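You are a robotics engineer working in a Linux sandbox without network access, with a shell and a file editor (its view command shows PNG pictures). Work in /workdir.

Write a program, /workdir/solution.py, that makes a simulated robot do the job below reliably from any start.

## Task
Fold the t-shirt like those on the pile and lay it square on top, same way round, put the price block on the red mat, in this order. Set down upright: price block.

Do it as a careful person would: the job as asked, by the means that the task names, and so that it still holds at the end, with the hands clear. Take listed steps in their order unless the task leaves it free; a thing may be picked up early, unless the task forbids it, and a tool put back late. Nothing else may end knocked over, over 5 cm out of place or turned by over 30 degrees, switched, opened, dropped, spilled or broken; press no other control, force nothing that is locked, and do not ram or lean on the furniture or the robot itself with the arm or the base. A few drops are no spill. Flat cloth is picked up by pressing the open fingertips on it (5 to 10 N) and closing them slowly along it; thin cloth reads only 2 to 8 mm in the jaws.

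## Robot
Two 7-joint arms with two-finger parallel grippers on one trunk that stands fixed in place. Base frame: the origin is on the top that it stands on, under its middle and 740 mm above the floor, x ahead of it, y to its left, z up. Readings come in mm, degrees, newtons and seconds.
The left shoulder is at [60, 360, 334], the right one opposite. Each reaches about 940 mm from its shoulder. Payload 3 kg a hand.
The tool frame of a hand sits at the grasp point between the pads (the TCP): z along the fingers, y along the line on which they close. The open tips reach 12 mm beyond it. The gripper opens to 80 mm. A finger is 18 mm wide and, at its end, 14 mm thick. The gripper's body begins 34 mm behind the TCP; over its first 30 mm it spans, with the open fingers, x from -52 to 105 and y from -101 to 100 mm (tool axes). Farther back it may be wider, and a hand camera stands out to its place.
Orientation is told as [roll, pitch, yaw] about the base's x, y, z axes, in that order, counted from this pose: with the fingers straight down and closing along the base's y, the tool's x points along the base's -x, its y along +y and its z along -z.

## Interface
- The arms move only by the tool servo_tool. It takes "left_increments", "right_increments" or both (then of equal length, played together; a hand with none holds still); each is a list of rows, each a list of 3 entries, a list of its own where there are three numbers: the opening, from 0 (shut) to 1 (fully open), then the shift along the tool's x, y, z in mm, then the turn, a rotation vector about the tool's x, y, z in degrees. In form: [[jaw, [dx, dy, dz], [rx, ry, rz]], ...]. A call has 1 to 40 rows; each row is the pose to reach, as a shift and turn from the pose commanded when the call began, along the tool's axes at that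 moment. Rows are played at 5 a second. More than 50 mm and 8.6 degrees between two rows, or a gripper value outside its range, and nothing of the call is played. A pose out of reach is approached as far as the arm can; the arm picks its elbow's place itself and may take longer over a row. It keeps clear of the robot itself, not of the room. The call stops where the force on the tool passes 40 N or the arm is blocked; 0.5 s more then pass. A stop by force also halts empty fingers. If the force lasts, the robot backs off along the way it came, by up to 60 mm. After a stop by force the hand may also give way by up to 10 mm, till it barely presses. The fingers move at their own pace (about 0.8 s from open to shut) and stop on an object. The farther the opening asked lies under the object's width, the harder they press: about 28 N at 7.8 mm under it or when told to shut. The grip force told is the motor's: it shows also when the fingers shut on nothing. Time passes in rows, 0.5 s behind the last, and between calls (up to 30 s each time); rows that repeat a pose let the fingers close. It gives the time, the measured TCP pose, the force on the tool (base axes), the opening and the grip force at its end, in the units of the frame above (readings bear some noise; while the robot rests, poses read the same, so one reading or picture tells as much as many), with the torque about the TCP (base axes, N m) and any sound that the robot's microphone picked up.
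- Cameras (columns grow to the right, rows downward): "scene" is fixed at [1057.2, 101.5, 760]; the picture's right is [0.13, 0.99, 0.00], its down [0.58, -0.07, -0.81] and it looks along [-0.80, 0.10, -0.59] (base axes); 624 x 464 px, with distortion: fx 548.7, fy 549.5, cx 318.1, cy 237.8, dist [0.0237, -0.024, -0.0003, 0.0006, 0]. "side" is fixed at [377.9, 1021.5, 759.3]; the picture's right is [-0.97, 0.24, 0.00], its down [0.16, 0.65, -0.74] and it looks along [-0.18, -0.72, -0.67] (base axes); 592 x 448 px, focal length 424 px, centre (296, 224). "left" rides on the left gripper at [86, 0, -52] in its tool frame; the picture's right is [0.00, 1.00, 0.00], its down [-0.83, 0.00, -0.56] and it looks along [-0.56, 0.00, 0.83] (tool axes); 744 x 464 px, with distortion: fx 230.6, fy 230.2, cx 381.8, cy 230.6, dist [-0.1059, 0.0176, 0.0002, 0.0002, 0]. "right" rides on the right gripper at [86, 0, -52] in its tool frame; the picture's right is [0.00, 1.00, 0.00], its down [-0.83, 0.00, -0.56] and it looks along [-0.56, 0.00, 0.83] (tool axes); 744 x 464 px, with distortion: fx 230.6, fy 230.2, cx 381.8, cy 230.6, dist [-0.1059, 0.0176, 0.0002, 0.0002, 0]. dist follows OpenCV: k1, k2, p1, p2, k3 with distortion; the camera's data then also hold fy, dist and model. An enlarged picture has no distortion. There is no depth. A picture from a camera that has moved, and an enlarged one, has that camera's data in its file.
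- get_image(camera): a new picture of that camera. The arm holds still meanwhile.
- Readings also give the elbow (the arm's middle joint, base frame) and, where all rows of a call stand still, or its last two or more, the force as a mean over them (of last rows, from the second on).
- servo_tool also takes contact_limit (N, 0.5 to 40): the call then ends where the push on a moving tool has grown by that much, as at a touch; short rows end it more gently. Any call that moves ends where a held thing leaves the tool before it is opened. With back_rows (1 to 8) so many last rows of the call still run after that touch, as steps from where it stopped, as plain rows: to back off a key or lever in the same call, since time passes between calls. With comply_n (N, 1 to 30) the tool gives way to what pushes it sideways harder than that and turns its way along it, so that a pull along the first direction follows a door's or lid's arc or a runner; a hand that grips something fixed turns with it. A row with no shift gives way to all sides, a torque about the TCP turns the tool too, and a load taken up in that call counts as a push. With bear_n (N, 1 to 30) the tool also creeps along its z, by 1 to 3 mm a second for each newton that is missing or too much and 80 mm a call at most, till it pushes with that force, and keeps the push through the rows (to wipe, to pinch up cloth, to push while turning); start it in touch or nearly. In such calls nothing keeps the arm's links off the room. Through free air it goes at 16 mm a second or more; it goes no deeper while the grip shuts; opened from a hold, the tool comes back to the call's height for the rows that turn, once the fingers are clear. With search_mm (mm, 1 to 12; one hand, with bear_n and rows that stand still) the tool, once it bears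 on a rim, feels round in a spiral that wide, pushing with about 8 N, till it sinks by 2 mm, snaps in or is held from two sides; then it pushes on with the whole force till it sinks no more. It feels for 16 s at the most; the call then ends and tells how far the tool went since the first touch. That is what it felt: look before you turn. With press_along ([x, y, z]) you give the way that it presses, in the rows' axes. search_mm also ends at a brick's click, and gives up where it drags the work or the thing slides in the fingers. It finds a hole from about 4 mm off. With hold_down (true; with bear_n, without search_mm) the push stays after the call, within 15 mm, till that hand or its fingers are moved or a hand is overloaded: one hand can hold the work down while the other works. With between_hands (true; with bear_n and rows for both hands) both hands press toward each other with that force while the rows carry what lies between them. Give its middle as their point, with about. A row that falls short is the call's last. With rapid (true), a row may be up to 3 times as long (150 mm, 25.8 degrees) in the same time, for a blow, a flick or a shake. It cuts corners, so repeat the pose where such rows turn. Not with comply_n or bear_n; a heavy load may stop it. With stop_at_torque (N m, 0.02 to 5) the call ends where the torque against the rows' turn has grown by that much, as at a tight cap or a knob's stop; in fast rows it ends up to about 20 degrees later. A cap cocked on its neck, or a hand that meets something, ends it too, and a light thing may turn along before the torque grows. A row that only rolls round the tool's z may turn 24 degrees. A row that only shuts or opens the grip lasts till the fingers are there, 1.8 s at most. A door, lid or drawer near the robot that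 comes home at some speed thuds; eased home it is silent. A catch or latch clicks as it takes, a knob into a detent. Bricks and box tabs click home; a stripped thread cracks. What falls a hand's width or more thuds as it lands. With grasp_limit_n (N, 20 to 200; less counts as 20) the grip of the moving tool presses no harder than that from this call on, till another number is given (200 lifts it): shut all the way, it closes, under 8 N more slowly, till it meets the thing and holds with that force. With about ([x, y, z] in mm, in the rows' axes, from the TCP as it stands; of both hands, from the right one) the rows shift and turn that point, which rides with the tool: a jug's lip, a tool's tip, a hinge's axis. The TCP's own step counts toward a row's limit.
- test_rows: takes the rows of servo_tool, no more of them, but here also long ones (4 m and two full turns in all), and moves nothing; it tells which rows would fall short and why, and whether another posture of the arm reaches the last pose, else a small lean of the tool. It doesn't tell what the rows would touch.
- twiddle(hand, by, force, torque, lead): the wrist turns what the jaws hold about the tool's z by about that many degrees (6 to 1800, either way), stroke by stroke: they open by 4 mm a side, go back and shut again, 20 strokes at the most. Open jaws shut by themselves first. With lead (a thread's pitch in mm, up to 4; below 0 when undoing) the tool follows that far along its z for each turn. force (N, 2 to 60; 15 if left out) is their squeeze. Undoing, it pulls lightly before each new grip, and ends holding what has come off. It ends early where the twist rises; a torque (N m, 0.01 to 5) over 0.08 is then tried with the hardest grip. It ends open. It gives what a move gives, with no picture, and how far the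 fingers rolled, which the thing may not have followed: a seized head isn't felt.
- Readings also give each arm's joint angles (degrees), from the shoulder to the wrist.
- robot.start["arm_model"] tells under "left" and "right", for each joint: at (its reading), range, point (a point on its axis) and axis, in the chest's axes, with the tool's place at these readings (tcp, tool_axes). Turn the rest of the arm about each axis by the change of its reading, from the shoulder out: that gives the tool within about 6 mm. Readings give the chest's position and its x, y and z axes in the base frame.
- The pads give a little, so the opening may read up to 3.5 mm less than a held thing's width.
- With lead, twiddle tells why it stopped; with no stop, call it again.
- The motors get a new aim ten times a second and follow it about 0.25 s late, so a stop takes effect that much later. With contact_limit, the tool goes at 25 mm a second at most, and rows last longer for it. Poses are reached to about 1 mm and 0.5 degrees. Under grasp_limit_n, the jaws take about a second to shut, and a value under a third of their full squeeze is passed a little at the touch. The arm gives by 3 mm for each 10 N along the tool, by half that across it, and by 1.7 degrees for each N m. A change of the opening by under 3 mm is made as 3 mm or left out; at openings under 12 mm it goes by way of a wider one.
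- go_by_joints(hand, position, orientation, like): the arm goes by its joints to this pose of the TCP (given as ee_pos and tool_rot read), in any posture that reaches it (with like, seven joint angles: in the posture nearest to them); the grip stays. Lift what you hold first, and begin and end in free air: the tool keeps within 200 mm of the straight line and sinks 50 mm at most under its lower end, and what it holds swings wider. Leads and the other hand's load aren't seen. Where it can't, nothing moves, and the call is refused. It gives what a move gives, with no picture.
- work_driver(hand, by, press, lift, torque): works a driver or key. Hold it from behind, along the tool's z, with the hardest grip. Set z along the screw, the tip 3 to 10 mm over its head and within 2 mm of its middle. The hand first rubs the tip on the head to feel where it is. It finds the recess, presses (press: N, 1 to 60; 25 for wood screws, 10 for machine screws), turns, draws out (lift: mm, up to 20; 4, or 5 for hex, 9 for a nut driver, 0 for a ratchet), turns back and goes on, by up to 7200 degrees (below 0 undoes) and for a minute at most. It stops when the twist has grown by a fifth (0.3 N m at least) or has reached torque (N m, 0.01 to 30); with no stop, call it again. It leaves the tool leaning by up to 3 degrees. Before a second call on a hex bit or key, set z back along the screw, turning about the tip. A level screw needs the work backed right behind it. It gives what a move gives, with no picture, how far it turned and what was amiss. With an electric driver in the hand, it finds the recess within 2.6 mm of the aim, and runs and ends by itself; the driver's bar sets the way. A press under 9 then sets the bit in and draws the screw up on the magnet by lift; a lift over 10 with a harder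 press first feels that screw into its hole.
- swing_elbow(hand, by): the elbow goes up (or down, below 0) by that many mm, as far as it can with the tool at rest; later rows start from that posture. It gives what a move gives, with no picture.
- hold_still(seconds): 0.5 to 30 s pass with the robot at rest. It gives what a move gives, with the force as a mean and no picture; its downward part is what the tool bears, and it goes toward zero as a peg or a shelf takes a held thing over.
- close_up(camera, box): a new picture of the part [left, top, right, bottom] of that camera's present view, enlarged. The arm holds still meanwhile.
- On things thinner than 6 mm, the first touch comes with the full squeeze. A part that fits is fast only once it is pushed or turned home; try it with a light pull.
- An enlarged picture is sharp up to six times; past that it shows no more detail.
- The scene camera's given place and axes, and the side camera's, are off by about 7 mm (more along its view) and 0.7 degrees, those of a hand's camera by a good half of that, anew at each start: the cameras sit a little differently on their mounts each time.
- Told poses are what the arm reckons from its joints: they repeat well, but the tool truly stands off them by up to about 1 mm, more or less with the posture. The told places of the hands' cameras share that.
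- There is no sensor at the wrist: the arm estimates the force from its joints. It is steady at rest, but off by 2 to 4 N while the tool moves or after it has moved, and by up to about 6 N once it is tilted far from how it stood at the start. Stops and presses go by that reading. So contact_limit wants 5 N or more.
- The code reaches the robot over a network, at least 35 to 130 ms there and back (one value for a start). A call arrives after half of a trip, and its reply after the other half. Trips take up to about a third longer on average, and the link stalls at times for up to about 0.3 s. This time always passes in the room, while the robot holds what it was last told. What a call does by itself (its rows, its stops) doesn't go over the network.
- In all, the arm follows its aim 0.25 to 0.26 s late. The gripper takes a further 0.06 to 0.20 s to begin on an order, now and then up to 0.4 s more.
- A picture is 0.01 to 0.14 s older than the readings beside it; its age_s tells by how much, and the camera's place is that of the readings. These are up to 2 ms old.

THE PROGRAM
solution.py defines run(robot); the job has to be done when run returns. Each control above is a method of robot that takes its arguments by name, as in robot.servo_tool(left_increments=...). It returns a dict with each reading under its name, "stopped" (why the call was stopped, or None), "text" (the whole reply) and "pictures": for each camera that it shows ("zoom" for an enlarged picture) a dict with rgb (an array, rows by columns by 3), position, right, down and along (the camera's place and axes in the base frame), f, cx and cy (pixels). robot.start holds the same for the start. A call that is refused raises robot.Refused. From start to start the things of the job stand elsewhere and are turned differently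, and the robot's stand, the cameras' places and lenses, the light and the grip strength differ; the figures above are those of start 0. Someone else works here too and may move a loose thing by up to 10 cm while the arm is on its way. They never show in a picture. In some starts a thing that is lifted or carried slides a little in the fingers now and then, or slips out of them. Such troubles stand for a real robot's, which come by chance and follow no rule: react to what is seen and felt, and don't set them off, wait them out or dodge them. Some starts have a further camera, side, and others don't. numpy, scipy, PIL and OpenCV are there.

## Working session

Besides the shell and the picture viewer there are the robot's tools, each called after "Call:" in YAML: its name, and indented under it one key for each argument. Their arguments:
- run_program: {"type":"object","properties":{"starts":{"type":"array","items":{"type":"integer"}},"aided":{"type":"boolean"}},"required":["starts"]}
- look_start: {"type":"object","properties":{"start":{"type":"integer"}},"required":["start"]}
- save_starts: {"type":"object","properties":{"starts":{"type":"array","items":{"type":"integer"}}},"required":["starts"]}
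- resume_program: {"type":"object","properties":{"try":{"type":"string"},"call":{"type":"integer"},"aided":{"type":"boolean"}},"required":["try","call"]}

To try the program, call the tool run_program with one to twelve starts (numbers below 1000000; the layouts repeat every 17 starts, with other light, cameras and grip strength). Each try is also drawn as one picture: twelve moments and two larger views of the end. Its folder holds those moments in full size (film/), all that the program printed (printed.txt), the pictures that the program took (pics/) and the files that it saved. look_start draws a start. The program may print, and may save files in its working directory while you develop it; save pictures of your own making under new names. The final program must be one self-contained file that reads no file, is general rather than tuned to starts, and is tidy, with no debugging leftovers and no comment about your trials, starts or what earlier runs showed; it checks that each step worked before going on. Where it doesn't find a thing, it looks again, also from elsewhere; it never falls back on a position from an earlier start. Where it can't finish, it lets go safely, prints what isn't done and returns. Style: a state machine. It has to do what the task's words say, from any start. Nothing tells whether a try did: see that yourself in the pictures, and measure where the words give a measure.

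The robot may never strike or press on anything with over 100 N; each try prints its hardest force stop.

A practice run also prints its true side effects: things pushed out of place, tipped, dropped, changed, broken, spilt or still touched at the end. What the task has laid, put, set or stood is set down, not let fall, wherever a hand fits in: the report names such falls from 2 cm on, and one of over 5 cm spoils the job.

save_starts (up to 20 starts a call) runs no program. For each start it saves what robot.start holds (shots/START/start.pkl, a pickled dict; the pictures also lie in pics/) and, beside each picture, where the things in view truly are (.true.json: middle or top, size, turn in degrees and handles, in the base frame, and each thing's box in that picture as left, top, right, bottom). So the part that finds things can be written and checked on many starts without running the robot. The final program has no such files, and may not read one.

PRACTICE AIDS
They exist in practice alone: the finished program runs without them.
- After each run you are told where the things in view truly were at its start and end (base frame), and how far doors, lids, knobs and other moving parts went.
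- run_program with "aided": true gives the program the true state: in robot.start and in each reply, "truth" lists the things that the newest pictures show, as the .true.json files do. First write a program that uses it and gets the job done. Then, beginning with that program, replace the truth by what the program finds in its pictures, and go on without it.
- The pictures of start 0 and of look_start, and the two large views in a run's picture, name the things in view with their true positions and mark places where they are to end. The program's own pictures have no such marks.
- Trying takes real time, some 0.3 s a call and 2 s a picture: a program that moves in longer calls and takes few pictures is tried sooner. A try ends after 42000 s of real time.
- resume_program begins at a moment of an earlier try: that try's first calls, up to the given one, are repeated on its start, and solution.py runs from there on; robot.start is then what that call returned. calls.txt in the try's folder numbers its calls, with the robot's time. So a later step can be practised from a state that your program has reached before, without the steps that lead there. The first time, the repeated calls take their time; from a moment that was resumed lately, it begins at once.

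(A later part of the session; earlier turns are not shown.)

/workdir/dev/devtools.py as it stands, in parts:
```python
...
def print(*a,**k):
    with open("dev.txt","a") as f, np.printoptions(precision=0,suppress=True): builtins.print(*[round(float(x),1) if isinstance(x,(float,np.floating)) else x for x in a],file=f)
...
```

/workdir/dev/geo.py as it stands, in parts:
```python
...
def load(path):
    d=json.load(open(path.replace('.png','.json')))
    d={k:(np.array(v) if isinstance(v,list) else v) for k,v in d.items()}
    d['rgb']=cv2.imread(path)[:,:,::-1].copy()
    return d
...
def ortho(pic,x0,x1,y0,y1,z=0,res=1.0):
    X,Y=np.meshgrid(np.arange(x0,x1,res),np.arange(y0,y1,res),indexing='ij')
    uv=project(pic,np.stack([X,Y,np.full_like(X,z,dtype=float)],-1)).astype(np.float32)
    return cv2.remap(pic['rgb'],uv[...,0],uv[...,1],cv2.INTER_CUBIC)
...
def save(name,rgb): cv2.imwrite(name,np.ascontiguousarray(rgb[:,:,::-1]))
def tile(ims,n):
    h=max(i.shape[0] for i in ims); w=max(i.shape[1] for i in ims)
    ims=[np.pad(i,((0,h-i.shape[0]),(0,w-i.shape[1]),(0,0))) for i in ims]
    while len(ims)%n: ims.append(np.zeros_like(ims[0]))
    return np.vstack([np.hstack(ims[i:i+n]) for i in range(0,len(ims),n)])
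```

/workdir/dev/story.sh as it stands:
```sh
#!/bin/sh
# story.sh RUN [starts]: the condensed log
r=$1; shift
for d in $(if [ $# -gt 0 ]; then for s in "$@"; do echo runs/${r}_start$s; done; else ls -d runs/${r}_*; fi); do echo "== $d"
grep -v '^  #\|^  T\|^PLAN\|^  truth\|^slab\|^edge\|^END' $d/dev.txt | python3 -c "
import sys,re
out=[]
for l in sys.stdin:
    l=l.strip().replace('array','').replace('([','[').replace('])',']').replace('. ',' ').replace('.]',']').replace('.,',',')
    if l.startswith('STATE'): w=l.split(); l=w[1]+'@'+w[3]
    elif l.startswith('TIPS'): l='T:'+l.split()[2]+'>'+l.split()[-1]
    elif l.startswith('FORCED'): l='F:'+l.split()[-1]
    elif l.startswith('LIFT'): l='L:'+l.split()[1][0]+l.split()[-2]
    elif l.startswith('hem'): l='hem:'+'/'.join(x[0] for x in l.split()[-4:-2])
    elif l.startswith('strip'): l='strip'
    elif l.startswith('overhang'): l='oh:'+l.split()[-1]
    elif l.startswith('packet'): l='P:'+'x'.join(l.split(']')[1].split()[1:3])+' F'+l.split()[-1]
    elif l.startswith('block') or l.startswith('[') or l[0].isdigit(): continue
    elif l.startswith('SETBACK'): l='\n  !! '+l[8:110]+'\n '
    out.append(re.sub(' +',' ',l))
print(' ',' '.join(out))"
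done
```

```bash
cd /workdir && dev/story.sh 036 26 60 52; ls runs/036_start26 runs/036_start26/film | head -40; sed -n 1,80p runs/036_start26/dev.txt | cut -c1-200
```

```text
== runs/036_start26
  survey@0 clear_front@26 clear_front@40 
 !! clear_front the price block was not found
  clear_front@63 
 !! clear_front the price block was not found
  clear_front@85 
 !! clear_front the price block was not found
  UNDONE ['fold the t-shirt', 'lay it square on the pile', 'put the price block on the red mat']
== runs/036_start60
  survey@0 clear_front@26 clear_front@40 slide_tray_out@51 slide_tray_out@56 fetch_tray@59 lift_heap@68 L:rsleeve3(39) shove_pile_aside@80 shove_pile_aside@88 take_tip@92 T:sleeve3(13)>sleeve2(16) T:sleeve3(17)>sleeve2(18) spread_hem@106 lay_flat@110 hem:T/F measure_shirt@123 flat [125 7] -3.4 299.0 304.0 389.6 sleeves 212.0 233.0 fold_left_side@127 fold_right_side@136 fold_in_half@146 strip oh:35.0 check_packet@163 P:223.4x164.1 F106.5 fetch_tray@167 check_packet@176 P:222.8x164.8 F105.9 load_tray@178 on tray [-41 -0] shove_pile_home@193 shove_pile_home@202 return_tray@205 push_tray_home@212 square_shirt@214 offset [-50 3] square_shirt@225 offset [7 2] put_block@230 
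 !! put_block the price block is no longer where it was seen
  put_block@243 
 !! put_block the price block is no longer where it was seen
  put_block@256 
 !! put_block the fingers shut on nothing
  put_block@274 
 !! put_block the fingers shut on nothing
  UNDONE ['put the price block on the red mat']
== runs/036_start52
  survey@0 lift_heap@20 L:rsleeve3(35) take_tip@30 T:sleeve3(20)>sleeve2(19) T:sleeve3(22)>sleeve2(8) spread_hem@44 lay_flat@48 hem:T/F measure_shirt@61 flat [ 56 -12] 4.2 287.0 294.0 412.2 sleeves 184.0 199.0 fold_left_side@65 fold_right_side@74 fold_in_half@85 strip oh:37.5 check_packet@100 P:248.7x193.8 F127.9 
 !! check_packet the shirt is not folded neatly
  start_over@106 L:rhem0(73) take_tip@116 T:sleeve3(180)>hem1(16) T:sleeve3(184)>hem1(30) spread_hem@130 take_tip@135 T:hem1(21)>sleeve3(107) take_tip@150 T:hem1(21)>sleeve3(110) take_tip@166 T:hem1(21)>sleeve3(109) take_tip@181 T:hem1(22)>sleeve3(110) take_tip@196 
 !! take_tip no tip of the hanging shirt could be taken
  start_over@202 L:lhem0(51) take_tip@213 T:hem0(37)>sleeve2(29) take_tip@228 T:hem0(37)>sleeve2(26) spread_hem@243 take_tip@248 T:sleeve2(16)>hem0(10) T:sleeve2(15)>sleeve3(44) spread_hem@268 lay_flat@272 hem:F/T spread_hem@284 lay_flat@288 hem:T/F measure_shirt@301 flat [71 4] -1.7 297.0 309.0 385.7 
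 !! measure_shirt the shirt lies with its print up
  UNDONE ['fold the t-shirt', 'lay it square on the pile', 'put the price block on the red mat']
runs/036_start26:
calls.txt
dev.txt
film
film.png
log.pkl
pics
printed.txt
solution.py

runs/036_start26/film:
00_0s.png
01_12s.png
02_31s.png
03_44s.png
04_57s.png
05_88s.png
06_99s.png
07_112s.png
08_127s.png
09_139s.png
10_155s.png
11_155s.png
STATE survey call 0
  #1 go_by t=2 (+2.5, real 1) L [460, 360, 360] [0, 0, 0] F[0, 2, 0] gap 79.9/0.0 
  #2 go_by t=4 (+1.8, real 1) R [342, -400, 400] [0, 34, 0] F[0, 2, 0] gap 79.9/0.0 
  #4 go_by t=6 (+1.9, real 1) L [342, 330, 400] [0, 34, 0] F[1, -1, -2] gap 79.9/0.0 
  #5 go_by t=8 (+1.8, real 1) R [460, -360, 360] [0, 0, 0] F[-2, 1, 1] gap 79.9/0.0 
  #7 go_by t=12 (+3.9, real 2) L [651, 0, 170] [0, 34, 0] F[2, 1, -1] gap 79.9/0.1 
PLAN feel_front_edge 35 {'l': 0}
  #9 go_by t=16 (+4.2, real 3) L [515, 250, 88] [0, 0, 0] F[1, 2, 0] gap 79.9/0.1 
  #10 servo t=19 (+2.8, real 2) L [505, 250, -2] [0, 0, 0] F[-1, 3, -2] gap 0.0/22.5 
  #11 servo t=22 (+2.8, real 2) L [491, 251, -3] [0, 0, 0] F[0, -2, -2] gap 0.0/21.8 STOP stopped in row 11 (left hand): the force on the tool changed by as much as was asked; the commanded pose now l
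edge seen 480.0 felt 482.2 True
  #12 servo t=23 (+1.2, real 1) L [505, 250, 88] [0, 0, 0] F[-2, 0, -2] gap 75.1/2.2 
  #13 go_by t=26 (+2.6, real 2) L [342, 620, 399] [0, 34, 0] F[4, 2, -2] gap 79.5/0.0 
  #15 go_by t=28 (+2.8, real 2) L [341, 0, 399] [0, 34, 0] F[0, 2, -1] gap 79.5/0.0 
  #17 go_by t=30 (+2.2, real 1) L [433, 117, 399] [0, 34, 0] F[2, -1, 1] gap 79.5/0.1 
  #19 go_by t=34 (+3.3, real 2) L [391, 160, 399] [0, 34, 90] F[-2, 2, -2] gap 79.5/0.0 
  #21 go_by t=38 (+3.8, real 2) L [392, 76, 399] [0, 34, -90] F[-1, 3, 0] gap 79.5/0.0 
  #23 go_by t=41 (+3.5, real 2) L [342, 620, 399] [0, 34, 0] F[1, 1, -1] gap 79.5/0.1 
  #25 go_by t=44 (+2.9, real 2) L [342, 0, 399] [0, 34, 0] F[3, 0, -2] gap 79.5/0.0 
STATE clear_front call 26
  #27 go_by t=45 (+1.2, real 1) L [313, 33, 399] [0, 34, 0] F[0, 1, -1] gap 79.5/0.1 
slab [221.  34.] -18.4
  T [219, 36, 52] y71.0 t0| [219, 45, 31] y72.0 t0| [212, 40, 10] y70.0 t0|
  #29 go_by t=47 (+1.7, real 1) L [414, 114, 399] [0, 34, 0] F[1, 1, -2] gap 79.5/0.0 
  #31 go_by t=49 (+1.8, real 1) L [417, 234, 199] [0, 34, 0] F[0, 0, -2] gap 79.5/0.1 
PLAN move_block 35 {'l': 22}
  #33 go_by t=52 (+3.1, real 2) L [374, 234, 140] [0, 20, -29] F[3, 0, 2] gap 79.5/0.1 
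block [374. 234.] -28.5 55.3 28.2 again (array([373., 234.]), np.float64(-28.0))
  #35 servo t=53 (+1.3, real 1) L [374, 234, 57] [0, 20, -28] F[0, 0, 0] gap 59.6/0.1 
  #36 servo t=55 (+2.3, real 1) L [374, 235, 17] [0, 20, -28] F[1, -2, 0] gap 59.6/0.0 
  #37 servo t=57 (+1.6, real 2) L [374, 235, 17] [0, 20, -28] F[1, -2, 0] gap 28.1/32.7 
  #38 servo t=74 (+17.0, real 23) L [430, 625, 34] [0, 20, 1] F[0, 2, -2] gap 27.8/31.4 
  #39 servo t=75 (+1.4, real 2) L [430, 625, 15] [0, 20, 2] F[0, 1, -3] gap 27.8/31.7 
  #40 servo t=78 (+2.9, real 2) L [431, 624, 141] [0, 20, 1] F[1, 0, 0] gap 45.9/0.0 
STATE clear_front call 40
  #41 go_by t=81 (+3.0, real 2) L [313, 35, 398] [0, 34, 0] F[2, -1, -1] gap 45.9/0.1 
  #42 servo t=84 (+2.2, real 1) L [313, 34, 399] [0, 34, 0] F[2, 0, -1] gap 79.9/0.0 
slab [221.  33.] -18.4
  T [219, 36, 52] y71.0 t0| [219, 45, 31] y72.0 t0| [212, 40, 10] y70.0 t0|
  #44 go_by t=86 (+2.5, real 2) L [474, 624, 399] [0, 34, 0] F[2, 0, -2] gap 79.9/0.0 
  #46 go_by t=88 (+2.0, real 1) L [429, 521, 199] [0, 34, 0] F[1, 2, 0] gap 79.9/0.1 
  #48 go_by t=90 (+1.7, real 1) L [420, 708, 199] [0, 34, 0] F[-1, -1, -1] gap 79.9/0.0 
  #50 go_by t=92 (+1.9, real 1) L [342, 619, 399] [0, 34, 0] F[-1, 1, -1] gap 79.9/0.1 
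  #52 go_by t=93 (+1.8, real 1) L [364, 520, 199] [0, 34, 0] F[-1, 2, 0] gap 79.9/0.1 
  #54 go_by t=96 (+3.0, real 2) L [343, 0, 399] [0, 34, 0] F[0, 1, 0] gap 79.9/0.0 
  #56 go_by t=99 (+2.3, real 1) L [460, 362, 360] [0, 0, 0] F[0, 0, -2] gap 79.9/0.0 
  #57 go_by t=100 (+1.7, real 1) R [342, -400, 399] [0, 34, 0] F[-1, 3, 0] gap 79.9/0.0 
  #59 go_by t=102 (+2.1, real 1) L [343, 330, 399] [0, 34, 0] F[2, 1, -1] gap 79.9/0.2 
  #60 go_by t=104 (+1.7, real 1) R [460, -360, 360] [0, 0, 0] F[0, 2, 3] gap 79.9/0.1 
SETBACK clear_front the price block was not found
  truth [[299, -415, 1], [324, -477, 1], [340, -516, 5], [261, -341, 1]] [298, -538, 1] 73 0.2
STATE clear_front call 63
  #64 go_by t=106 (+2.2, real 1) L [313, 33, 399] [0, 34, 0] F[0, 2, -1] gap 79.9/0.1 
slab [220.  33.] -18.6
  T [219, 36, 52] y71.0 t0| [219, 45, 31] y72.0 t0| [212, 40, 10] y70.0 t0|
  #66 go_by t=110 (+3.1, real 2) L [476, 623, 399] [0, 34, 0] F[1, 0, -1] gap 79.9/0.0 
  #68 go_by t=112 (+2.7, real 2) L [430, 521, 199] [0, 34, 0] F[2, -2, -1] gap 79.9/0.1 
  #70 go_by t=115 (+2.4, real 1) L [422, 707, 199] [0, 34, 0] F[1, 0, -1] gap 79.9/0.0 
  #72 go_by t=116 (+1.9, real 1) L [343, 619, 399] [0, 34, 0] F[1, 0, -1] gap 79.9/0.0 
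  #74 go_by t=119 (+2.5, real 1) L [364, 518, 199] [0, 34, 0] F[1, 1, -1] gap 79.9/0.1 
  #76 go_by t=122 (+3.0, real 2) L [343, 0, 399] [0, 34, 0] F[1, 0, -1] gap 79.9/0.0 
  #78 go_by t=125 (+3.0, real 2) L [460, 360, 360] [0, 0, 0] F[2, 2, 0] gap 79.9/0.1 
  #79 go_by t=127 (+1.8, real 1) R [342, -400, 399] [0, 34, 0] F[-1, 3, 0] gap 79.9/0.2 
  #81 go_by t=129 (+2.1, real 1) L [342, 330, 399] [0, 34, 0] F[3, 1, -2] gap 79.9/0.1 
  #82 go_by t=131 (+1.8, real 1) R [460, -360, 360] [0, 0, 0] F[0, 3, 0] gap 79.9/0.0 
SETBACK clear_front the price block was not found
  truth [[299, -415, 1], [324, -477, 1], [340, -516, 5], [261, -341, 1]] [298, -538, 1] 73 0.2
STATE clear_front call 85
  #86 go_by t=133 (+2.0, real 1) L [312, 32, 399] [0, 34, 0] F[-1, -1, 0] gap 79.9/0.1 
slab [220.  33.] -18.1
  T [219, 36, 52] y71.0 t0| [219, 45, 31] y72.0 t0| [212, 40, 10] y70.0 t0|
  #88 go_by t=135 (+2.6, real 2) L [474, 626, 399] [0, 34, 0] F[0, -1, 0] gap 79.9/0.1 
  #90 go_by t=137 (+1.9, real 1) L [342, 620, 399] [0, 34, 0] F[0, 1, -1] gap 79.9/0.0 
  #92 go_by t=139 (+1.7, real 1) L [366, 520, 199] [0, 34, 0] F[0, 1, -2] gap 79.9/0.1 
  #94 go_by t=141 (+2.4, real 1) L [342, 620, 398] [0, 34, 0] F[2, 0, -1] gap 79.9/0.1 
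  #96 go_by t=144 (+2.5, real 1) L [365, 520, 199] [0, 34, 0] F[0, -1, -1] gap 79.9/0.0 
  #98 go_by t=146 (+2.6, real 2) L [342, 0, 399] [0, 34, 0] F[2, 2, 0] gap 79.9/0.0 
  #100 go_by t=149 (+2.2, real 1) L [460, 360, 360] [0, 0, 0] F[1, 0, -1] gap 79.9/0.1 
  #101 go_by t=150 (+1.8, real 1) R [342, -401, 400] [0, 34, 0] F[-1, 4, 1] gap 79.9/0.0 
  #103 go_by t=152 (+2.0, real 1) L [342, 330, 399] [0, 34, 0] F[2, 1, -1] gap 79.9/0.0 
```

```bash
cd /workdir && ls runs/036_start26/pics | head -30; ls shots | head -80 | tr '\n' ' '; ls shots/9 shots/9/pics
```

```text
000_left.json
000_left.png
000_right.json
000_right.png
000_scene.json
000_scene.png
000_side.json
000_side.png
003_right.json
003_right.png
007_left.json
007_left.png
010_left.json
010_left.png
018_left.json
018_left.png
020_left.json
020_left.png
023_left.json
023_left.png
025_left.json
025_left.png
028_left.json
028_left.png
030_left.json
030_left.png
033_left.json
033_left.png
035_left.json
035_left.png
0 1 10 1000 11 12 13 14 15 16 17 18 2 26 3 34 4 43 5 5003 6 7 8 9 999999 shots/9:
pics
start.pkl

shots/9/pics:
000_left.json
000_left.png
000_left.true.json
000_right.json
000_right.png
000_right.true.json
000_scene.json
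000_scene.png
000_scene.true.json
000_side.json
000_side.png
000_side.true.json
```

View /workdir/runs/036_start26/film.png

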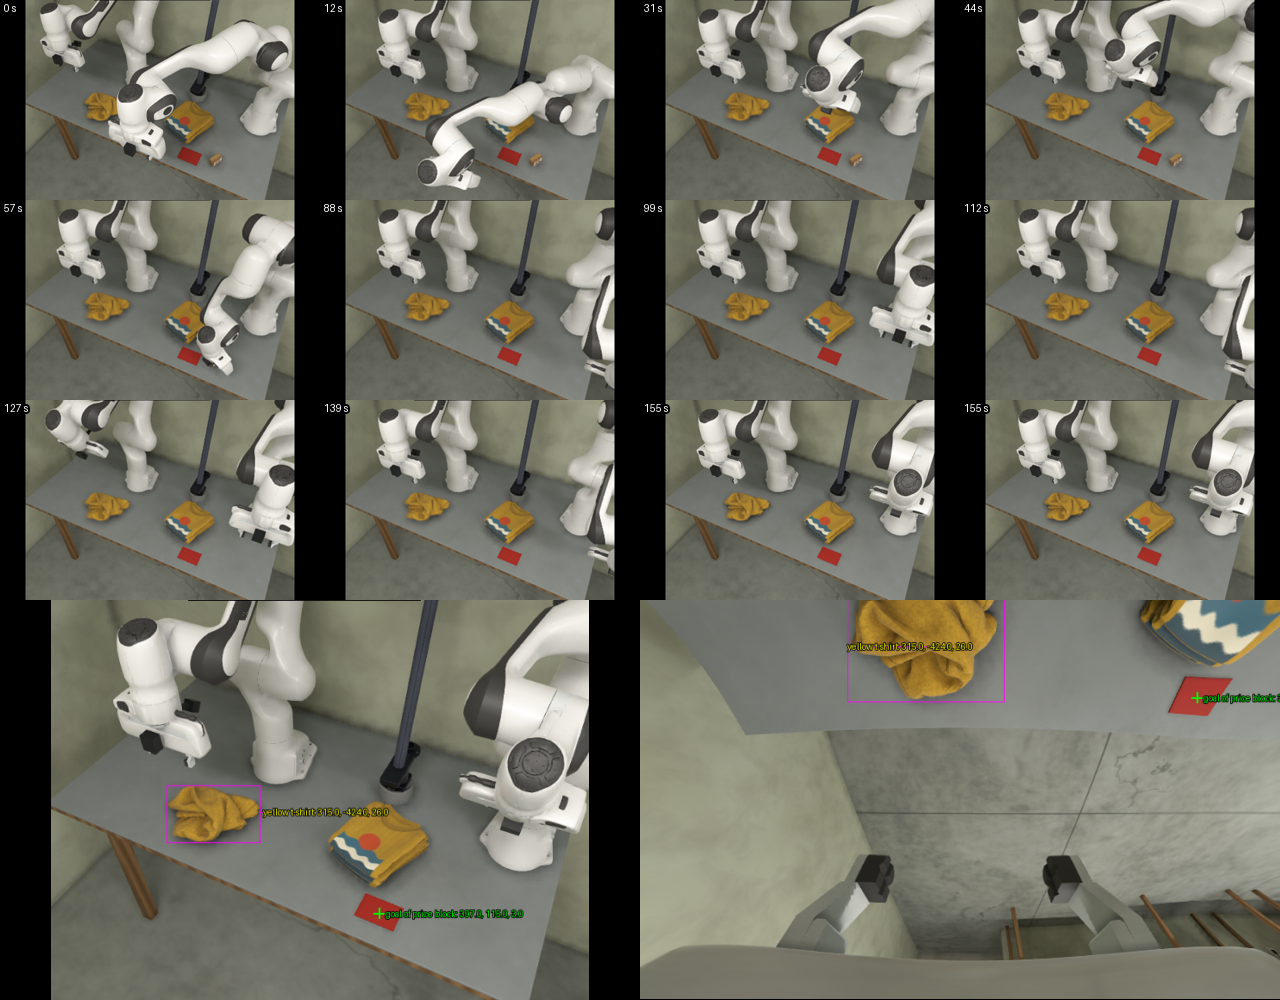

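```bash
cd /workdir/dev && ls; sed -n 1,40p states.py
```

```text
base.py
bears.py
blockfit.py
c1.py
c2.py
c3.py
c4.py
crop.py
devtools.py
dragged.pkl
dragged_masks.pkl
e1.py
e10.py
e11.py
e12.py
e13.py
e14.py
e15.py
e16.py
e17.py
e18.py
e19.py
e2.py
e20.py
e21.py
e22.py
e23.py
e3.py
e4.py
e5.py
e6.py
e7.py
e8.py
e9.py
ed.py
fake.py
fake9.py
fakeA.py
fakeB.py
fakeC.py
fakeD.py
finals.py
geo.py
hangcheck.py
hangs.py
heaps.py
heaps2.py
heapview.py
k1.py
k2.py
k3.py
kin0.py
late.py
lib.py
lib2.py
midfold.py
old_50_job.py
packets.py
piles.py
sheet.py
sideview.py
spreads.py
src_031
src_032
src_035
states.py
story.sh
sunfit.py
t1.py
tiprule.py
tops.py
view.py
x.py
y.py
"""states.py RUN STATE [starts=..] [box=..] [res=..] [n=..] [most=..]: the first top view taken in each visit of a state"""
import sys,glob,re,os
from geo import *
from spreads import calls
def views(d,state):
    txt=open(d+'/dev.txt').read(); cs=calls(d)
    idx=[n for n,c in enumerate(cs) if c[0]=='get_image' and c[1]['camera']=='left']
    fs=[f for f in sorted(glob.glob(d+'/pics/*_left.png')) if '/000_' not in f]
    ms=list(re.finditer(r'STATE (\w+) call (\d+)',txt))
    for m,nx in zip(ms,ms[1:]+[None]):
        if m.group(1) in state.split(','):
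            k=[i for i,n in enumerate(idx) if int(m.group(2))<=n<(int(nx.group(2)) if nx else 9999) and i<len(fs)]
            if k: yield int(m.group(2)),fs[k[0]],fs[0],float(re.search(r'felt ([\d.]+)',txt).group(1)),cs[idx[k[0]]][2]
if __name__=='__main__':
    starts=None; box=(30,560,-250,250); res=2.0; n=6; most=9; z=4
    for a in sys.argv[3:]: exec(a)
    ims=[]
    for d in sorted(glob.glob('/workdir/runs/'+sys.argv[1]+'_*')):
        if starts and int(d.split('start')[-1]) not in starts: continue
        for c,f,f0,e,r in list(views(d,sys.argv[2]))[:most]:
            im=ortho(load(f),*box,z,res); cv2.putText(im,d.split('start')[-1]+'@%d'%c,(3,14),0,0.45,(255,0,255),1)
            im[int(min((e-box[0])/res,len(im)-1)),::6]=(0,255,255); ims.append(im)
    save('/tmp/s.png',tile(ims,n))
```

```bash
cd /workdir/dev && cat geo.py | head -70; cat > /tmp/ext.py <<'E'
import sys; sys.path.insert(0,'/workdir/dev')
from geo import *
import os
ims=[]
for s in [0,1,2,3,4,5,6,7,8,9,10,11,12,13,14,15,16,26,43]:
    f='/workdir/shots/%d/pics/000_scene.png'%s
    im=ortho(load(f),-250,600,-1000,1100,0,5.0)
    cv2.putText(im,str(s),(3,14),0,0.5,(255,0,255),1)
    for y in (-765,0,500,925): im[::4,int((y+1000)/5)]=(0,255,255)
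    ims.append(im)
save('/tmp/s.png',tile(ims,3))
E
python3 /tmp/ext.py
```

```text
import cv2, numpy as np, json, pickle
def load(path):
    d=json.load(open(path.replace('.png','.json')))
    d={k:(np.array(v) if isinstance(v,list) else v) for k,v in d.items()}
    d['rgb']=cv2.imread(path)[:,:,::-1].copy()
    return d
def project(pic,P):
    d=np.asarray(P,float)-pic['position']
    z=d@pic['along']; ok=z>1; z=np.where(ok,z,1)
    x=d@pic['right']/z; y=d@pic['down']/z
    r2=x*x+y*y
    if 'dist' in pic and pic['dist'] is not None:
        k1,k2,p1,p2,k3=pic['dist']
        ok&=r2<(8 if pic['f']<300 else 1.0)
        s=1+k1*r2+k2*r2**2+k3*r2**3
        x,y=x*s+2*p1*x*y+p2*(r2+2*x*x), y*s+p1*(r2+2*y*y)+2*p2*x*y
    u=pic['f']*x+pic['cx']; v=pic.get('fy',pic['f'])*y+pic['cy']
    return np.stack([np.where(ok,u,-1e4),np.where(ok,v,-1e4)],-1)
def ortho(pic,x0,x1,y0,y1,z=0,res=1.0):
    X,Y=np.meshgrid(np.arange(x0,x1,res),np.arange(y0,y1,res),indexing='ij')
    uv=project(pic,np.stack([X,Y,np.full_like(X,z,dtype=float)],-1)).astype(np.float32)
    return cv2.remap(pic['rgb'],uv[...,0],uv[...,1],cv2.INTER_CUBIC)
def grid(im,x0,y0,res,step=100):
    im=im.copy()
    for x in range(int(np.ceil(x0/step))*step,int(x0+im.shape[0]*res),step):
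        r=int((x-x0)/res); im[r,::3]=(0,255,255); cv2.putText(im,str(x),(2,r-2),0,0.4,(255,0,0),1)
    for y in range(int(np.ceil(y0/step))*step,int(y0+im.shape[1]*res),step):
        c=int((y-y0)/res); im[::3,c]=(0,255,255); cv2.putText(im,str(y),(c+2,12),0,0.4,(255,0,0),1)
    return im
def save(name,rgb): cv2.imwrite(name,np.ascontiguousarray(rgb[:,:,::-1]))
def tile(ims,n):
    h=max(i.shape[0] for i in ims); w=max(i.shape[1] for i in ims)
    ims=[np.pad(i,((0,h-i.shape[0]),(0,w-i.shape[1]),(0,0))) for i in ims]
    while len(ims)%n: ims.append(np.zeros_like(ims[0]))
    return np.vstack([np.hstack(ims[i:i+n]) for i in range(0,len(ims),n)])
```

View /tmp/s.png

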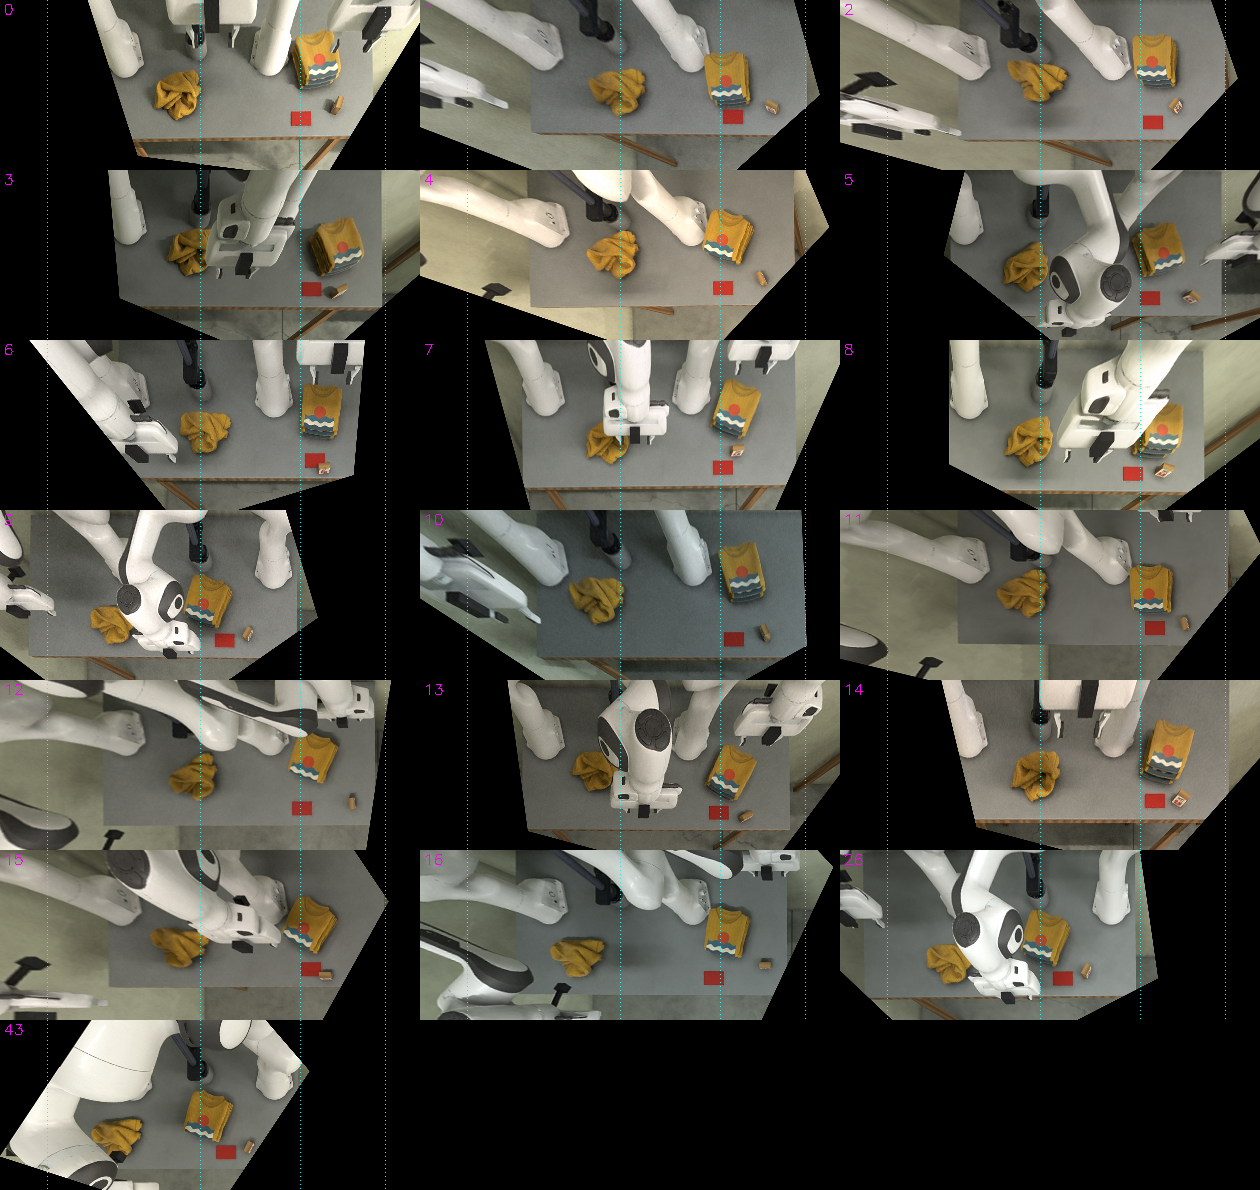

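```bash
cd /workdir && for s in 51 52 53 54 55 56 57 58 59 60 61; do awk -v s=$s '/^STATE/{st=$2} /STOP/ && !/changed by as much/{print s, st, $0}' runs/036_start$s/dev.txt | cut -c1-330; done; grep -h -i 'force stop\|hardest' runs/036_*/printed.txt | head; cat dev/bears.py
```

```text
56 lay_flat   #58 servo t=111 (+0.6, real 6) L [231, 104, 15] [0, 0, -88] F[0, 1, 3] gap 15.8/0.0 R [241, -142, 16] [0, 12, 92] F[0, -1, 6] gap 21.4/0.2 STOP stopped in row 1 (right hand): the force on the tool passed its limit at 47 N (the readings are from after the
57 lay_flat   #216 servo t=350 (+1.3, real 15) L [237, 107, 16] [0, 15, -44] F[5, 0, 18] gap 40.0/0.0 R [368, -177, 18] [-1, 15, 106] F[-2, 0, 2] gap 40.0/0.1 STOP stopped in row 4 (left hand): the force on the tool passed its limit at 60 N (the readings are from after the 
57 lay_flat   #249 servo t=423 (+0.7, real 5) L [117, 121, 17] [0, 15, -72] F[0, 0, 1] gap 3.2/40.9 R [110, -125, 17] [0, 15, 69] F[-1, 0, 1] gap 3.5/41.1 STOP stopped in row 1 (left hand): the force on the tool passed its limit at 49 N (the readings are from after the 
59 lay_flat   #60 servo t=118 (+0.7, real 7) L [233, 103, 16] [0, 0, -88] F[-1, 1, 3] gap 12.7/0.7 R [243, -143, 16] [0, 12, 92] F[1, 0, 6] gap 22.2/0.5 STOP stopped in row 1 (right hand): the force on the tool passed its limit at 48 N (the readings are from after the
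import pickle,glob,sys,numpy as np
def load(p):
    out=[]
    with open(p,'rb') as f:
        while True:
            try: out.append(pickle.load(f))
            except EOFError: return out
for d in sorted(sum([glob.glob('/workdir/runs/%s_*'%r) for r in sys.argv[1:]],[])):
    try: L=load(d+'/log.pkl')
    except Exception as e: continue
    prev=None
    for i,(n,kw,r) in enumerate(L):
        if n=='servo_tool' and 'bear_n' in kw and 'bear_n' not in L[i-1][1] and 'left_increments' in kw and 'right_increments' in kw:
            p=L[i-1][2]; nx=L[i+1][2]
            print(d[-11:],i,*['%s %s z%.1f>%.1f>%.1f dxy%s F%s q4 %.0f|'%(h[0],np.round(p[h+'_ee_pos'][:2]).astype(int).tolist(),p[h+'_ee_pos'][2],r[h+'_ee_pos'][2],nx[h+'_ee_pos'][2],np.round(np.subtract(r[h+'_ee_pos'],p[h+'_ee_pos'])[:2]).astype(int).tolist(),np.round(r[h+'_contact_force']).astype(int).tolist(),r[h+'_joint angles'][3]) for h in ('left','right')],'t%.1f'%(r['clock']-p['clock']),'STOP' if r['stopped'] else '')
            if r['stopped']: T=r['text']
print(T[:1500])
```

```bash
cd /workdir && grep -E '^  #(5[3-9]|6[0-1]) ' runs/036_start56/dev.txt | cut -c1-220; echo; grep -E '^  #(21[2-9]|24[4-9]|250) ' runs/036_start57/dev.txt | cut -c1-220; cat > /tmp/b2.py <<'E'
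import pickle,glob,sys,numpy as np
def load(p):
    out=[]
    with open(p,'rb') as f:
        while True:
            try: out.append(pickle.load(f))
            except EOFError: return out
for d in sorted(sum([glob.glob('/workdir/runs/%s_*'%r) for r in sys.argv[1:]],[])):
    L=load(d+'/log.pkl')
    for i,(n,kw,r) in enumerate(L):
        if n=='servo_tool' and r['stopped'] and 'passed its limit' in r['stopped']:
            h='left' if 'left hand' in r['stopped'] else 'right'; p=L[i-1][2]
            print(d[-11:],i+1,h,r['stopped'].split('at ')[1][:5],{k:v for k,v in kw.items() if 'incr' not in k},'jaw',[x[0] for x in kw[h+'_increments']][:3],np.round(p[h+'_ee_pos']),np.round(p[h+'_joint angles']),'F',np.round(p[h+'_contact_force']))
E
python3 /tmp/b2.py 032 033 034 035 036
```

```text
  #53 go_by t=103 (+5.2, real 3) L [231, 104, 65] [0, 0, -88] F[2, -1, -1] gap 79.9/0.0 
  #54 go_by t=106 (+2.7, real 2) R [241, -141, 67] [0, 12, 92] F[1, 0, 0] gap 47.9/0.2 
  #55 servo t=107 (+1.2, real 5) L [232, 105, 22] [0, 0, -88] F[2, 0, 1] gap 31.7/0.0 R [241, -141, 24] [0, 12, 92] F[0, 0, 0] gap 31.7/0.0 
  #56 servo t=108 (+1.6, real 15) L [231, 105, 15] [0, 0, -88] F[2, 2, 1] gap 31.7/0.0 R [241, -142, 17] [0, 12, 92] F[0, 1, 1] gap 31.7/0.1 
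  #57 servo t=110 (+1.5, real 16) L [231, 104, 15] [0, 0, -88] F[0, 2, 5] gap 31.7/0.0 R [241, -142, 17] [0, 12, 92] F[-1, 1, 2] gap 31.7/0.1 
  #58 servo t=111 (+0.6, real 6) L [231, 104, 15] [0, 0, -88] F[0, 1, 3] gap 15.8/0.0 R [241, -142, 16] [0, 12, 92] F[0, -1, 6] gap 21.4/0.2 STOP stopped in row 1 (right hand): the force on the tool passed its limit at 4
  #59 servo t=116 (+5.8, real 59) L [232, 104, 14] [0, 0, -88] F[0, 1, 11] gap 3.6/39.9 R [241, -142, 16] [0, 12, 92] F[0, 1, 3] gap 4.0/14.3 
  #60 servo t=117 (+0.9, real 10) L [231, 104, 28] [0, 0, -88] F[-2, 0, 0] gap 3.3/40.3 R [241, -143, 29] [0, 12, 92] F[1, 0, -1] gap 4.0/13.9 
  #61 servo t=121 (+3.9, real 35) L [543, 135, 448] [0, 0, -90] F[-1, -2, 2] gap 3.3/39.5 R [544, -134, 446] [0, 0, 90] F[1, 2, 0] gap 4.0/14.3 

  #212 go_by t=344 (+4.2, real 3) L [239, 107, 85] [0, 15, -44] F[0, 0, -1] gap 79.9/0.1 
  #213 go_by t=346 (+1.8, real 1) R [367, -175, 85] [0, 15, 106] F[-1, -2, -2] gap 48.1/0.1 
  #214 servo t=347 (+1.2, real 7) L [238, 107, 25] [0, 15, -44] F[0, 1, 0] gap 40.0/0.1 R [368, -175, 25] [0, 15, 106] F[1, -1, 0] gap 40.0/0.1 
  #215 servo t=349 (+1.8, real 21) L [236, 108, 18] [0, 15, -44] F[1, 1, -1] gap 40.0/0.0 R [368, -177, 19] [0, 15, 106] F[0, 0, 0] gap 40.0/0.1 
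  #216 servo t=350 (+1.3, real 15) L [237, 107, 16] [0, 15, -44] F[5, 0, 18] gap 40.0/0.0 R [368, -177, 18] [-1, 15, 106] F[-2, 0, 2] gap 40.0/0.1 STOP stopped in row 4 (left hand): the force on the tool passed its limit
  #217 servo t=352 (+2.0, real 29) L [237, 107, 17] [0, 14, -44] F[0, -1, 1] gap 4.3/40.9 R [369, -177, 19] [-1, 15, 106] F[-1, 1, 7] gap 6.5/25.8 
  #218 servo t=353 (+1.0, real 13) L [237, 107, 28] [0, 15, -44] F[1, -1, -2] gap 4.3/41.0 R [368, -178, 29] [-1, 15, 106] F[-1, 0, -1] gap 6.2/25.2 
  #219 servo t=356 (+2.7, real 37) L [340, 173, 438] [0, 0, -70] F[-2, -1, -1] gap 4.3/41.0 R [342, -175, 437] [0, 0, 81] F[0, 0, -3] gap 6.2/24.3 
  #244 go_by t=415 (+2.2, real 1) R [110, -124, 67] [0, 15, 69] F[1, -1, 0] gap 32.4/0.1 
  #245 servo t=416 (+1.5, real 6) L [118, 121, 24] [0, 15, -71] F[-2, 1, -1] gap 31.9/0.0 R [110, -124, 24] [0, 15, 68] F[1, -1, 0] gap 32.4/0.0 
  #246 servo t=418 (+1.6, real 10) L [117, 123, 18] [0, 15, -71] F[0, 0, 0] gap 31.9/0.2 R [110, -125, 17] [0, 15, 68] F[0, 0, 0] gap 32.4/0.3 
  #247 servo t=420 (+1.6, real 11) L [116, 123, 17] [0, 15, -71] F[1, 0, 6] gap 31.9/0.1 R [110, -126, 16] [0, 15, 68] F[-1, 1, 8] gap 32.4/0.4 
  #248 servo t=422 (+2.4, real 19) L [116, 122, 17] [0, 15, -72] F[0, -2, 1] gap 3.2/40.7 R [110, -126, 17] [0, 15, 68] F[1, 2, 3] gap 3.5/40.7 
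  #249 servo t=423 (+0.7, real 5) L [117, 121, 17] [0, 15, -72] F[0, 0, 1] gap 3.2/40.9 R [110, -125, 17] [0, 15, 69] F[-1, 0, 1] gap 3.5/41.1 STOP stopped in row 1 (left hand): the force on the tool passed its limit at 
/032_start0 203 left 40 N  {} jaw [0.0, 0.0, 0.0] [382. 740.  20.] [-49.  32.   2. 123. -20.  42. -21.] F [-0.  0.  2.]
/032_start7 171 right 47 N  {'bear_n': 7.0} jaw [0.4, 0.4, 0.4] [210. -91.  21.] [ 61.  15.  -1. 168.  -4.  -4. -20.] F [ 0.  1. -1.]
/034_start2 28 right 40 N  {} jaw [0.0, 0.0, 0.0] [106. 111.  17.] [103.  30. -15. 131.   3.  34. -27.] F [-0. -1.  4.]
035_start37 72 right 58 N  {'bear_n': 7.0} jaw [0.2, 0.0] [ 100. -123.   16.] [ 80.  12.   1. 171.   7.  12.   1.] F [-1. -1. 16.]
035_start42 58 left 55 N  {'bear_n': 7.0} jaw [0.25, 0.0] [222.  96.  16.] [ 35.  17.  18. 160.  -6.  18.  20.] F [ 2. -1.  4.]
035_start42 73 left 60 N  {'bear_n': 7.0} jaw [0.4, 0.4, 0.4] [257. 106.  22.] [ 52.  16.  -1. 166.  -4.  -2. -31.] F [ 1.  1. -0.]
035_start48 55 left 50 N  {'bear_n': 7.0} jaw [0.4, 0.4, 0.4] [229.  95.  22.] [ 56.  15.   0. 168.  -3.  -3. -21.] F [ 1.  0. -1.]
035_start48 90 right 59 N  {'bear_n': 7.0} jaw [0.4, 0.4, 0.4] [ 246. -169.   23.] [ 60.  12. -18. 168. -42.  10. -14.] F [-2. -0. -0.]
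036_start56 58 right 47 N  {'bear_n': 7.0} jaw [0.2, 0.0] [ 241. -142.   17.] [ 64.  14. -15. 166. -29.   9. -15.] F [-1.  1.  2.]
036_start57 216 left 60 N  {'bear_n': 7.0} jaw [0.5, 0.5, 0.5] [236. 108.  18.] [ 23.  18.  25. 160. -19.  20.  22.] F [ 1.  1. -1.]
036_start57 249 left 49 N  {} jaw [0.0] [116. 122.  17.] [ 76.  12.   2. 170.   5.  12.   1.] F [ 0. -2.  1.]
036_start59 60 right 48 N  {'bear_n': 7.0} jaw [0.2, 0.0] [ 243. -143.   17.] [ 70.  15. -19. 167. -22.   8. -20.] F [-1.  1.  4.]
```

```bash
cd /workdir && dev/story.sh 036 51 55 56 58 59 61 | cut -c1-900; cat dev/finals.py; cd dev; python3 finals.py 036
```

```text
== runs/036_start51
  survey@0 lift_heap@20 L:rsleeve3(41) take_tip@30 T:sleeve3(24)>sleeve2(13) T:sleeve3(25)>sleeve2(19) spread_hem@44 lay_flat@48 hem:T/F measure_shirt@61 flat [52 11] 0.3 317.0 321.0 414.0 sleeves 214.0 219.0 fold_left_side@65 fold_right_side@74 fold_in_half@84 strip oh:28.0 check_packet@99 P:242.3x170.9 F112.2 clear_front@103 
 !! clear_front the fingers shut on nothing
  clear_front@118 clear_front@133 slide_tray_out@140 slide_tray_out@145 fetch_tray@148 check_packet@156 P:244.2x171.4 F113.1 load_tray@158 on tray [-39 -5] return_tray@173 push_tray_home@180 square_shirt@182 offset [-53 -1] square_shirt@193 offset [13 0] put_block@198 put_block@210 UNDONE []
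== runs/036_start55
  survey@0 lift_heap@20 L:rsleeve3(34) take_tip@30 T:sleeve3(15)>sleeve2(13) T:sleeve3(17)>sleeve2(20) spread_hem@44 lay_flat@48 hem:T/F measure_shirt@61 flat [62 -2] 0.8 301.0 305.0 401.6 sleeves 191.0 208.0 fold_left_side@65 fold_right_side@74 fold_in_half@85 strip oh:41.0 check_packet@100 P:210.9x168.7 F92.7 clear_front@104 slide_tray_out@110 slide_tray_out@115 fetch_tray@118 check_packet@126 P:211.8x169.1 F93.2 load_tray@128 on tray [-48 5] return_tray@143 push_tray_home@150 square_shirt@152 offset [-53 4] square_shirt@163 offset [4 3] put_block@168 put_block@180 UNDONE []
== runs/036_start56
  survey@0 lift_heap@20 L:rsleeve3(36) take_tip@30 T:sleeve3(21)>sleeve2(20) T:sleeve3(23)>sleeve2(17) spread_hem@44 lay_flat@48 hem:T/F measure_shirt@62 flat [120 10] 1.2 307.0 313.0 390.7 sleeves 207.0 232.0 fold_left_side@66 fold_right_side@75 fold_in_half@85 strip oh:40.0 check_packet@100 P:208.0x164.3 F106.5 clear_front@104 slide_tray_out@110 slide_tray_out@115 fetch_tray@118 check_packet@126 P:207.9x162.9 F106.5 load_tray@128 on tray [-44 -0] return_tray@143 push_tray_home@150 square_shirt@152 offset [-48 -2] square_shirt@163 offset [11 -4] put_block@168 put_block@180 UNDONE []
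== runs/036_start58
  survey@0 lift_heap@22 L:rsleeve3(35) take_tip@32 T:sleeve3(20)>sleeve2(21) T:sleeve3(21)>sleeve2(31) spread_hem@46 lay_flat@50 hem:T/F measure_shirt@64 flat [125 2] 2.2 305.0 308.0 391.3 sleeves 198.0 225.0 fold_left_side@68 fold_right_side@77 fold_in_half@87 strip oh:42.5 check_packet@102 P:213.7x162.5 F112.1 clear_front@106 slide_tray_out@112 slide_tray_out@117 fetch_tray@120 check_packet@128 P:213.8x162.9 F111.8 load_tray@130 on tray [-41 -6] return_tray@145 push_tray_home@152 square_shirt@154 offset [-42 -10] square_shirt@165 offset [10 -8] put_block@170 put_block@182 UNDONE []
== runs/036_start59
  survey@0 lift_heap@22 L:rsleeve3(33) take_tip@32 T:sleeve3(19)>sleeve2(19) T:sleeve3(21)>sleeve2(27) spread_hem@46 lay_flat@50 hem:T/F measure_shirt@64 flat [117 -1] 0.6 307.0 309.0 390.6 sleeves 225.0 228.0 fold_left_side@68 fold_right_side@77 fold_in_half@87 strip oh:44.0 check_packet@102 P:235.3x164.7 F106.7 clear_front@106 clear_front@120 slide_tray_out@127 slide_tray_out@132 fetch_tray@135 check_packet@143 P:234.9x163.4 F106.3 load_tray@145 on tray [-41 2] return_tray@160 push_tray_home@167 square_shirt@169 offset [-41 3] square_shirt@180 offset [8 2] put_block@185 put_block@197 UNDONE []
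== runs/036_start61
  survey@0 lift_heap@20 L:rsleeve3(34) take_tip@30 T:sleeve3(18)>sleeve2(11) T:sleeve3(23)>sleeve2(16) spread_hem@44 lay_flat@48 hem:T/F measure_shirt@61 flat [129 -3] 0.4 293.0 301.0 379.7 sleeves 192.0 219.0 fold_left_side@65 fold_right_side@74 fold_in_half@84 strip oh:40.0 check_packet@99 P:225.7x186.4 F110.4 clear_front@103 clear_front@117 slide_tray_out@124 slide_tray_out@129 fetch_tray@132 check_packet@140 P:224.4x186.6 F110.2 load_tray@142 on tray [-45 1] return_tray@157 push_tray_home@164 square_shirt@166 offset [-52 2] square_shirt@177 offset [6 4] put_block@182 put_block@194 UNDONE []
"""finals.py RUN...: the overhead views on the tray and on the pile"""
import sys,glob,os,re
from geo import *
from spreads import calls
rows=[]
for run in sys.argv[1:]:
  for d in sorted(glob.glob('/workdir/runs/%s*'%run)):
    txt=open(d+'/dev.txt').read()
    cs=calls(d); idx=[n for n,c in enumerate(cs) if c[0]=='get_image' and c[1]['camera']=='left']
    fs=[f for f in sorted(glob.glob(d+'/pics/*_left.png')) if '/000_' not in f]
    if len(fs)!=len(idx): print(d,'mismatch'); continue
    a=re.findall(r'STATE return_tray call (\d+)',txt); b=re.findall(r'STATE put_block call (\d+)',txt)
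    ims=[]
    for ns,z in ((a,45),(b,88)):
        if not ns: continue
        k=max(i for i,n in enumerate(idx) if n<int(ns[0])); p=load(fs[k]); t=[t for t in cs[idx[k]][2].get('truth',[]) if t['name']=='yellow t-shirt']
        c=np.array(t[0]['centre'][:2]) if t else p['position'][:2]-[25,0]; res=1.0; x0,y0=c-160
        im=ortho(p,x0,x0+320,y0,y0+320,z,res); cv2.putText(im,d.split('/')[-1].replace('_start',' ')+(' top %d'%t[0]['top_z'] if t else ''),(4,16),0,0.6,(255,0,255),2); ims.append(im)
    if ims: rows.append(np.vstack(ims+[np.zeros_like(ims[0])]*(2-len(ims))))
save('/tmp/s.png',tile(rows,5))
```

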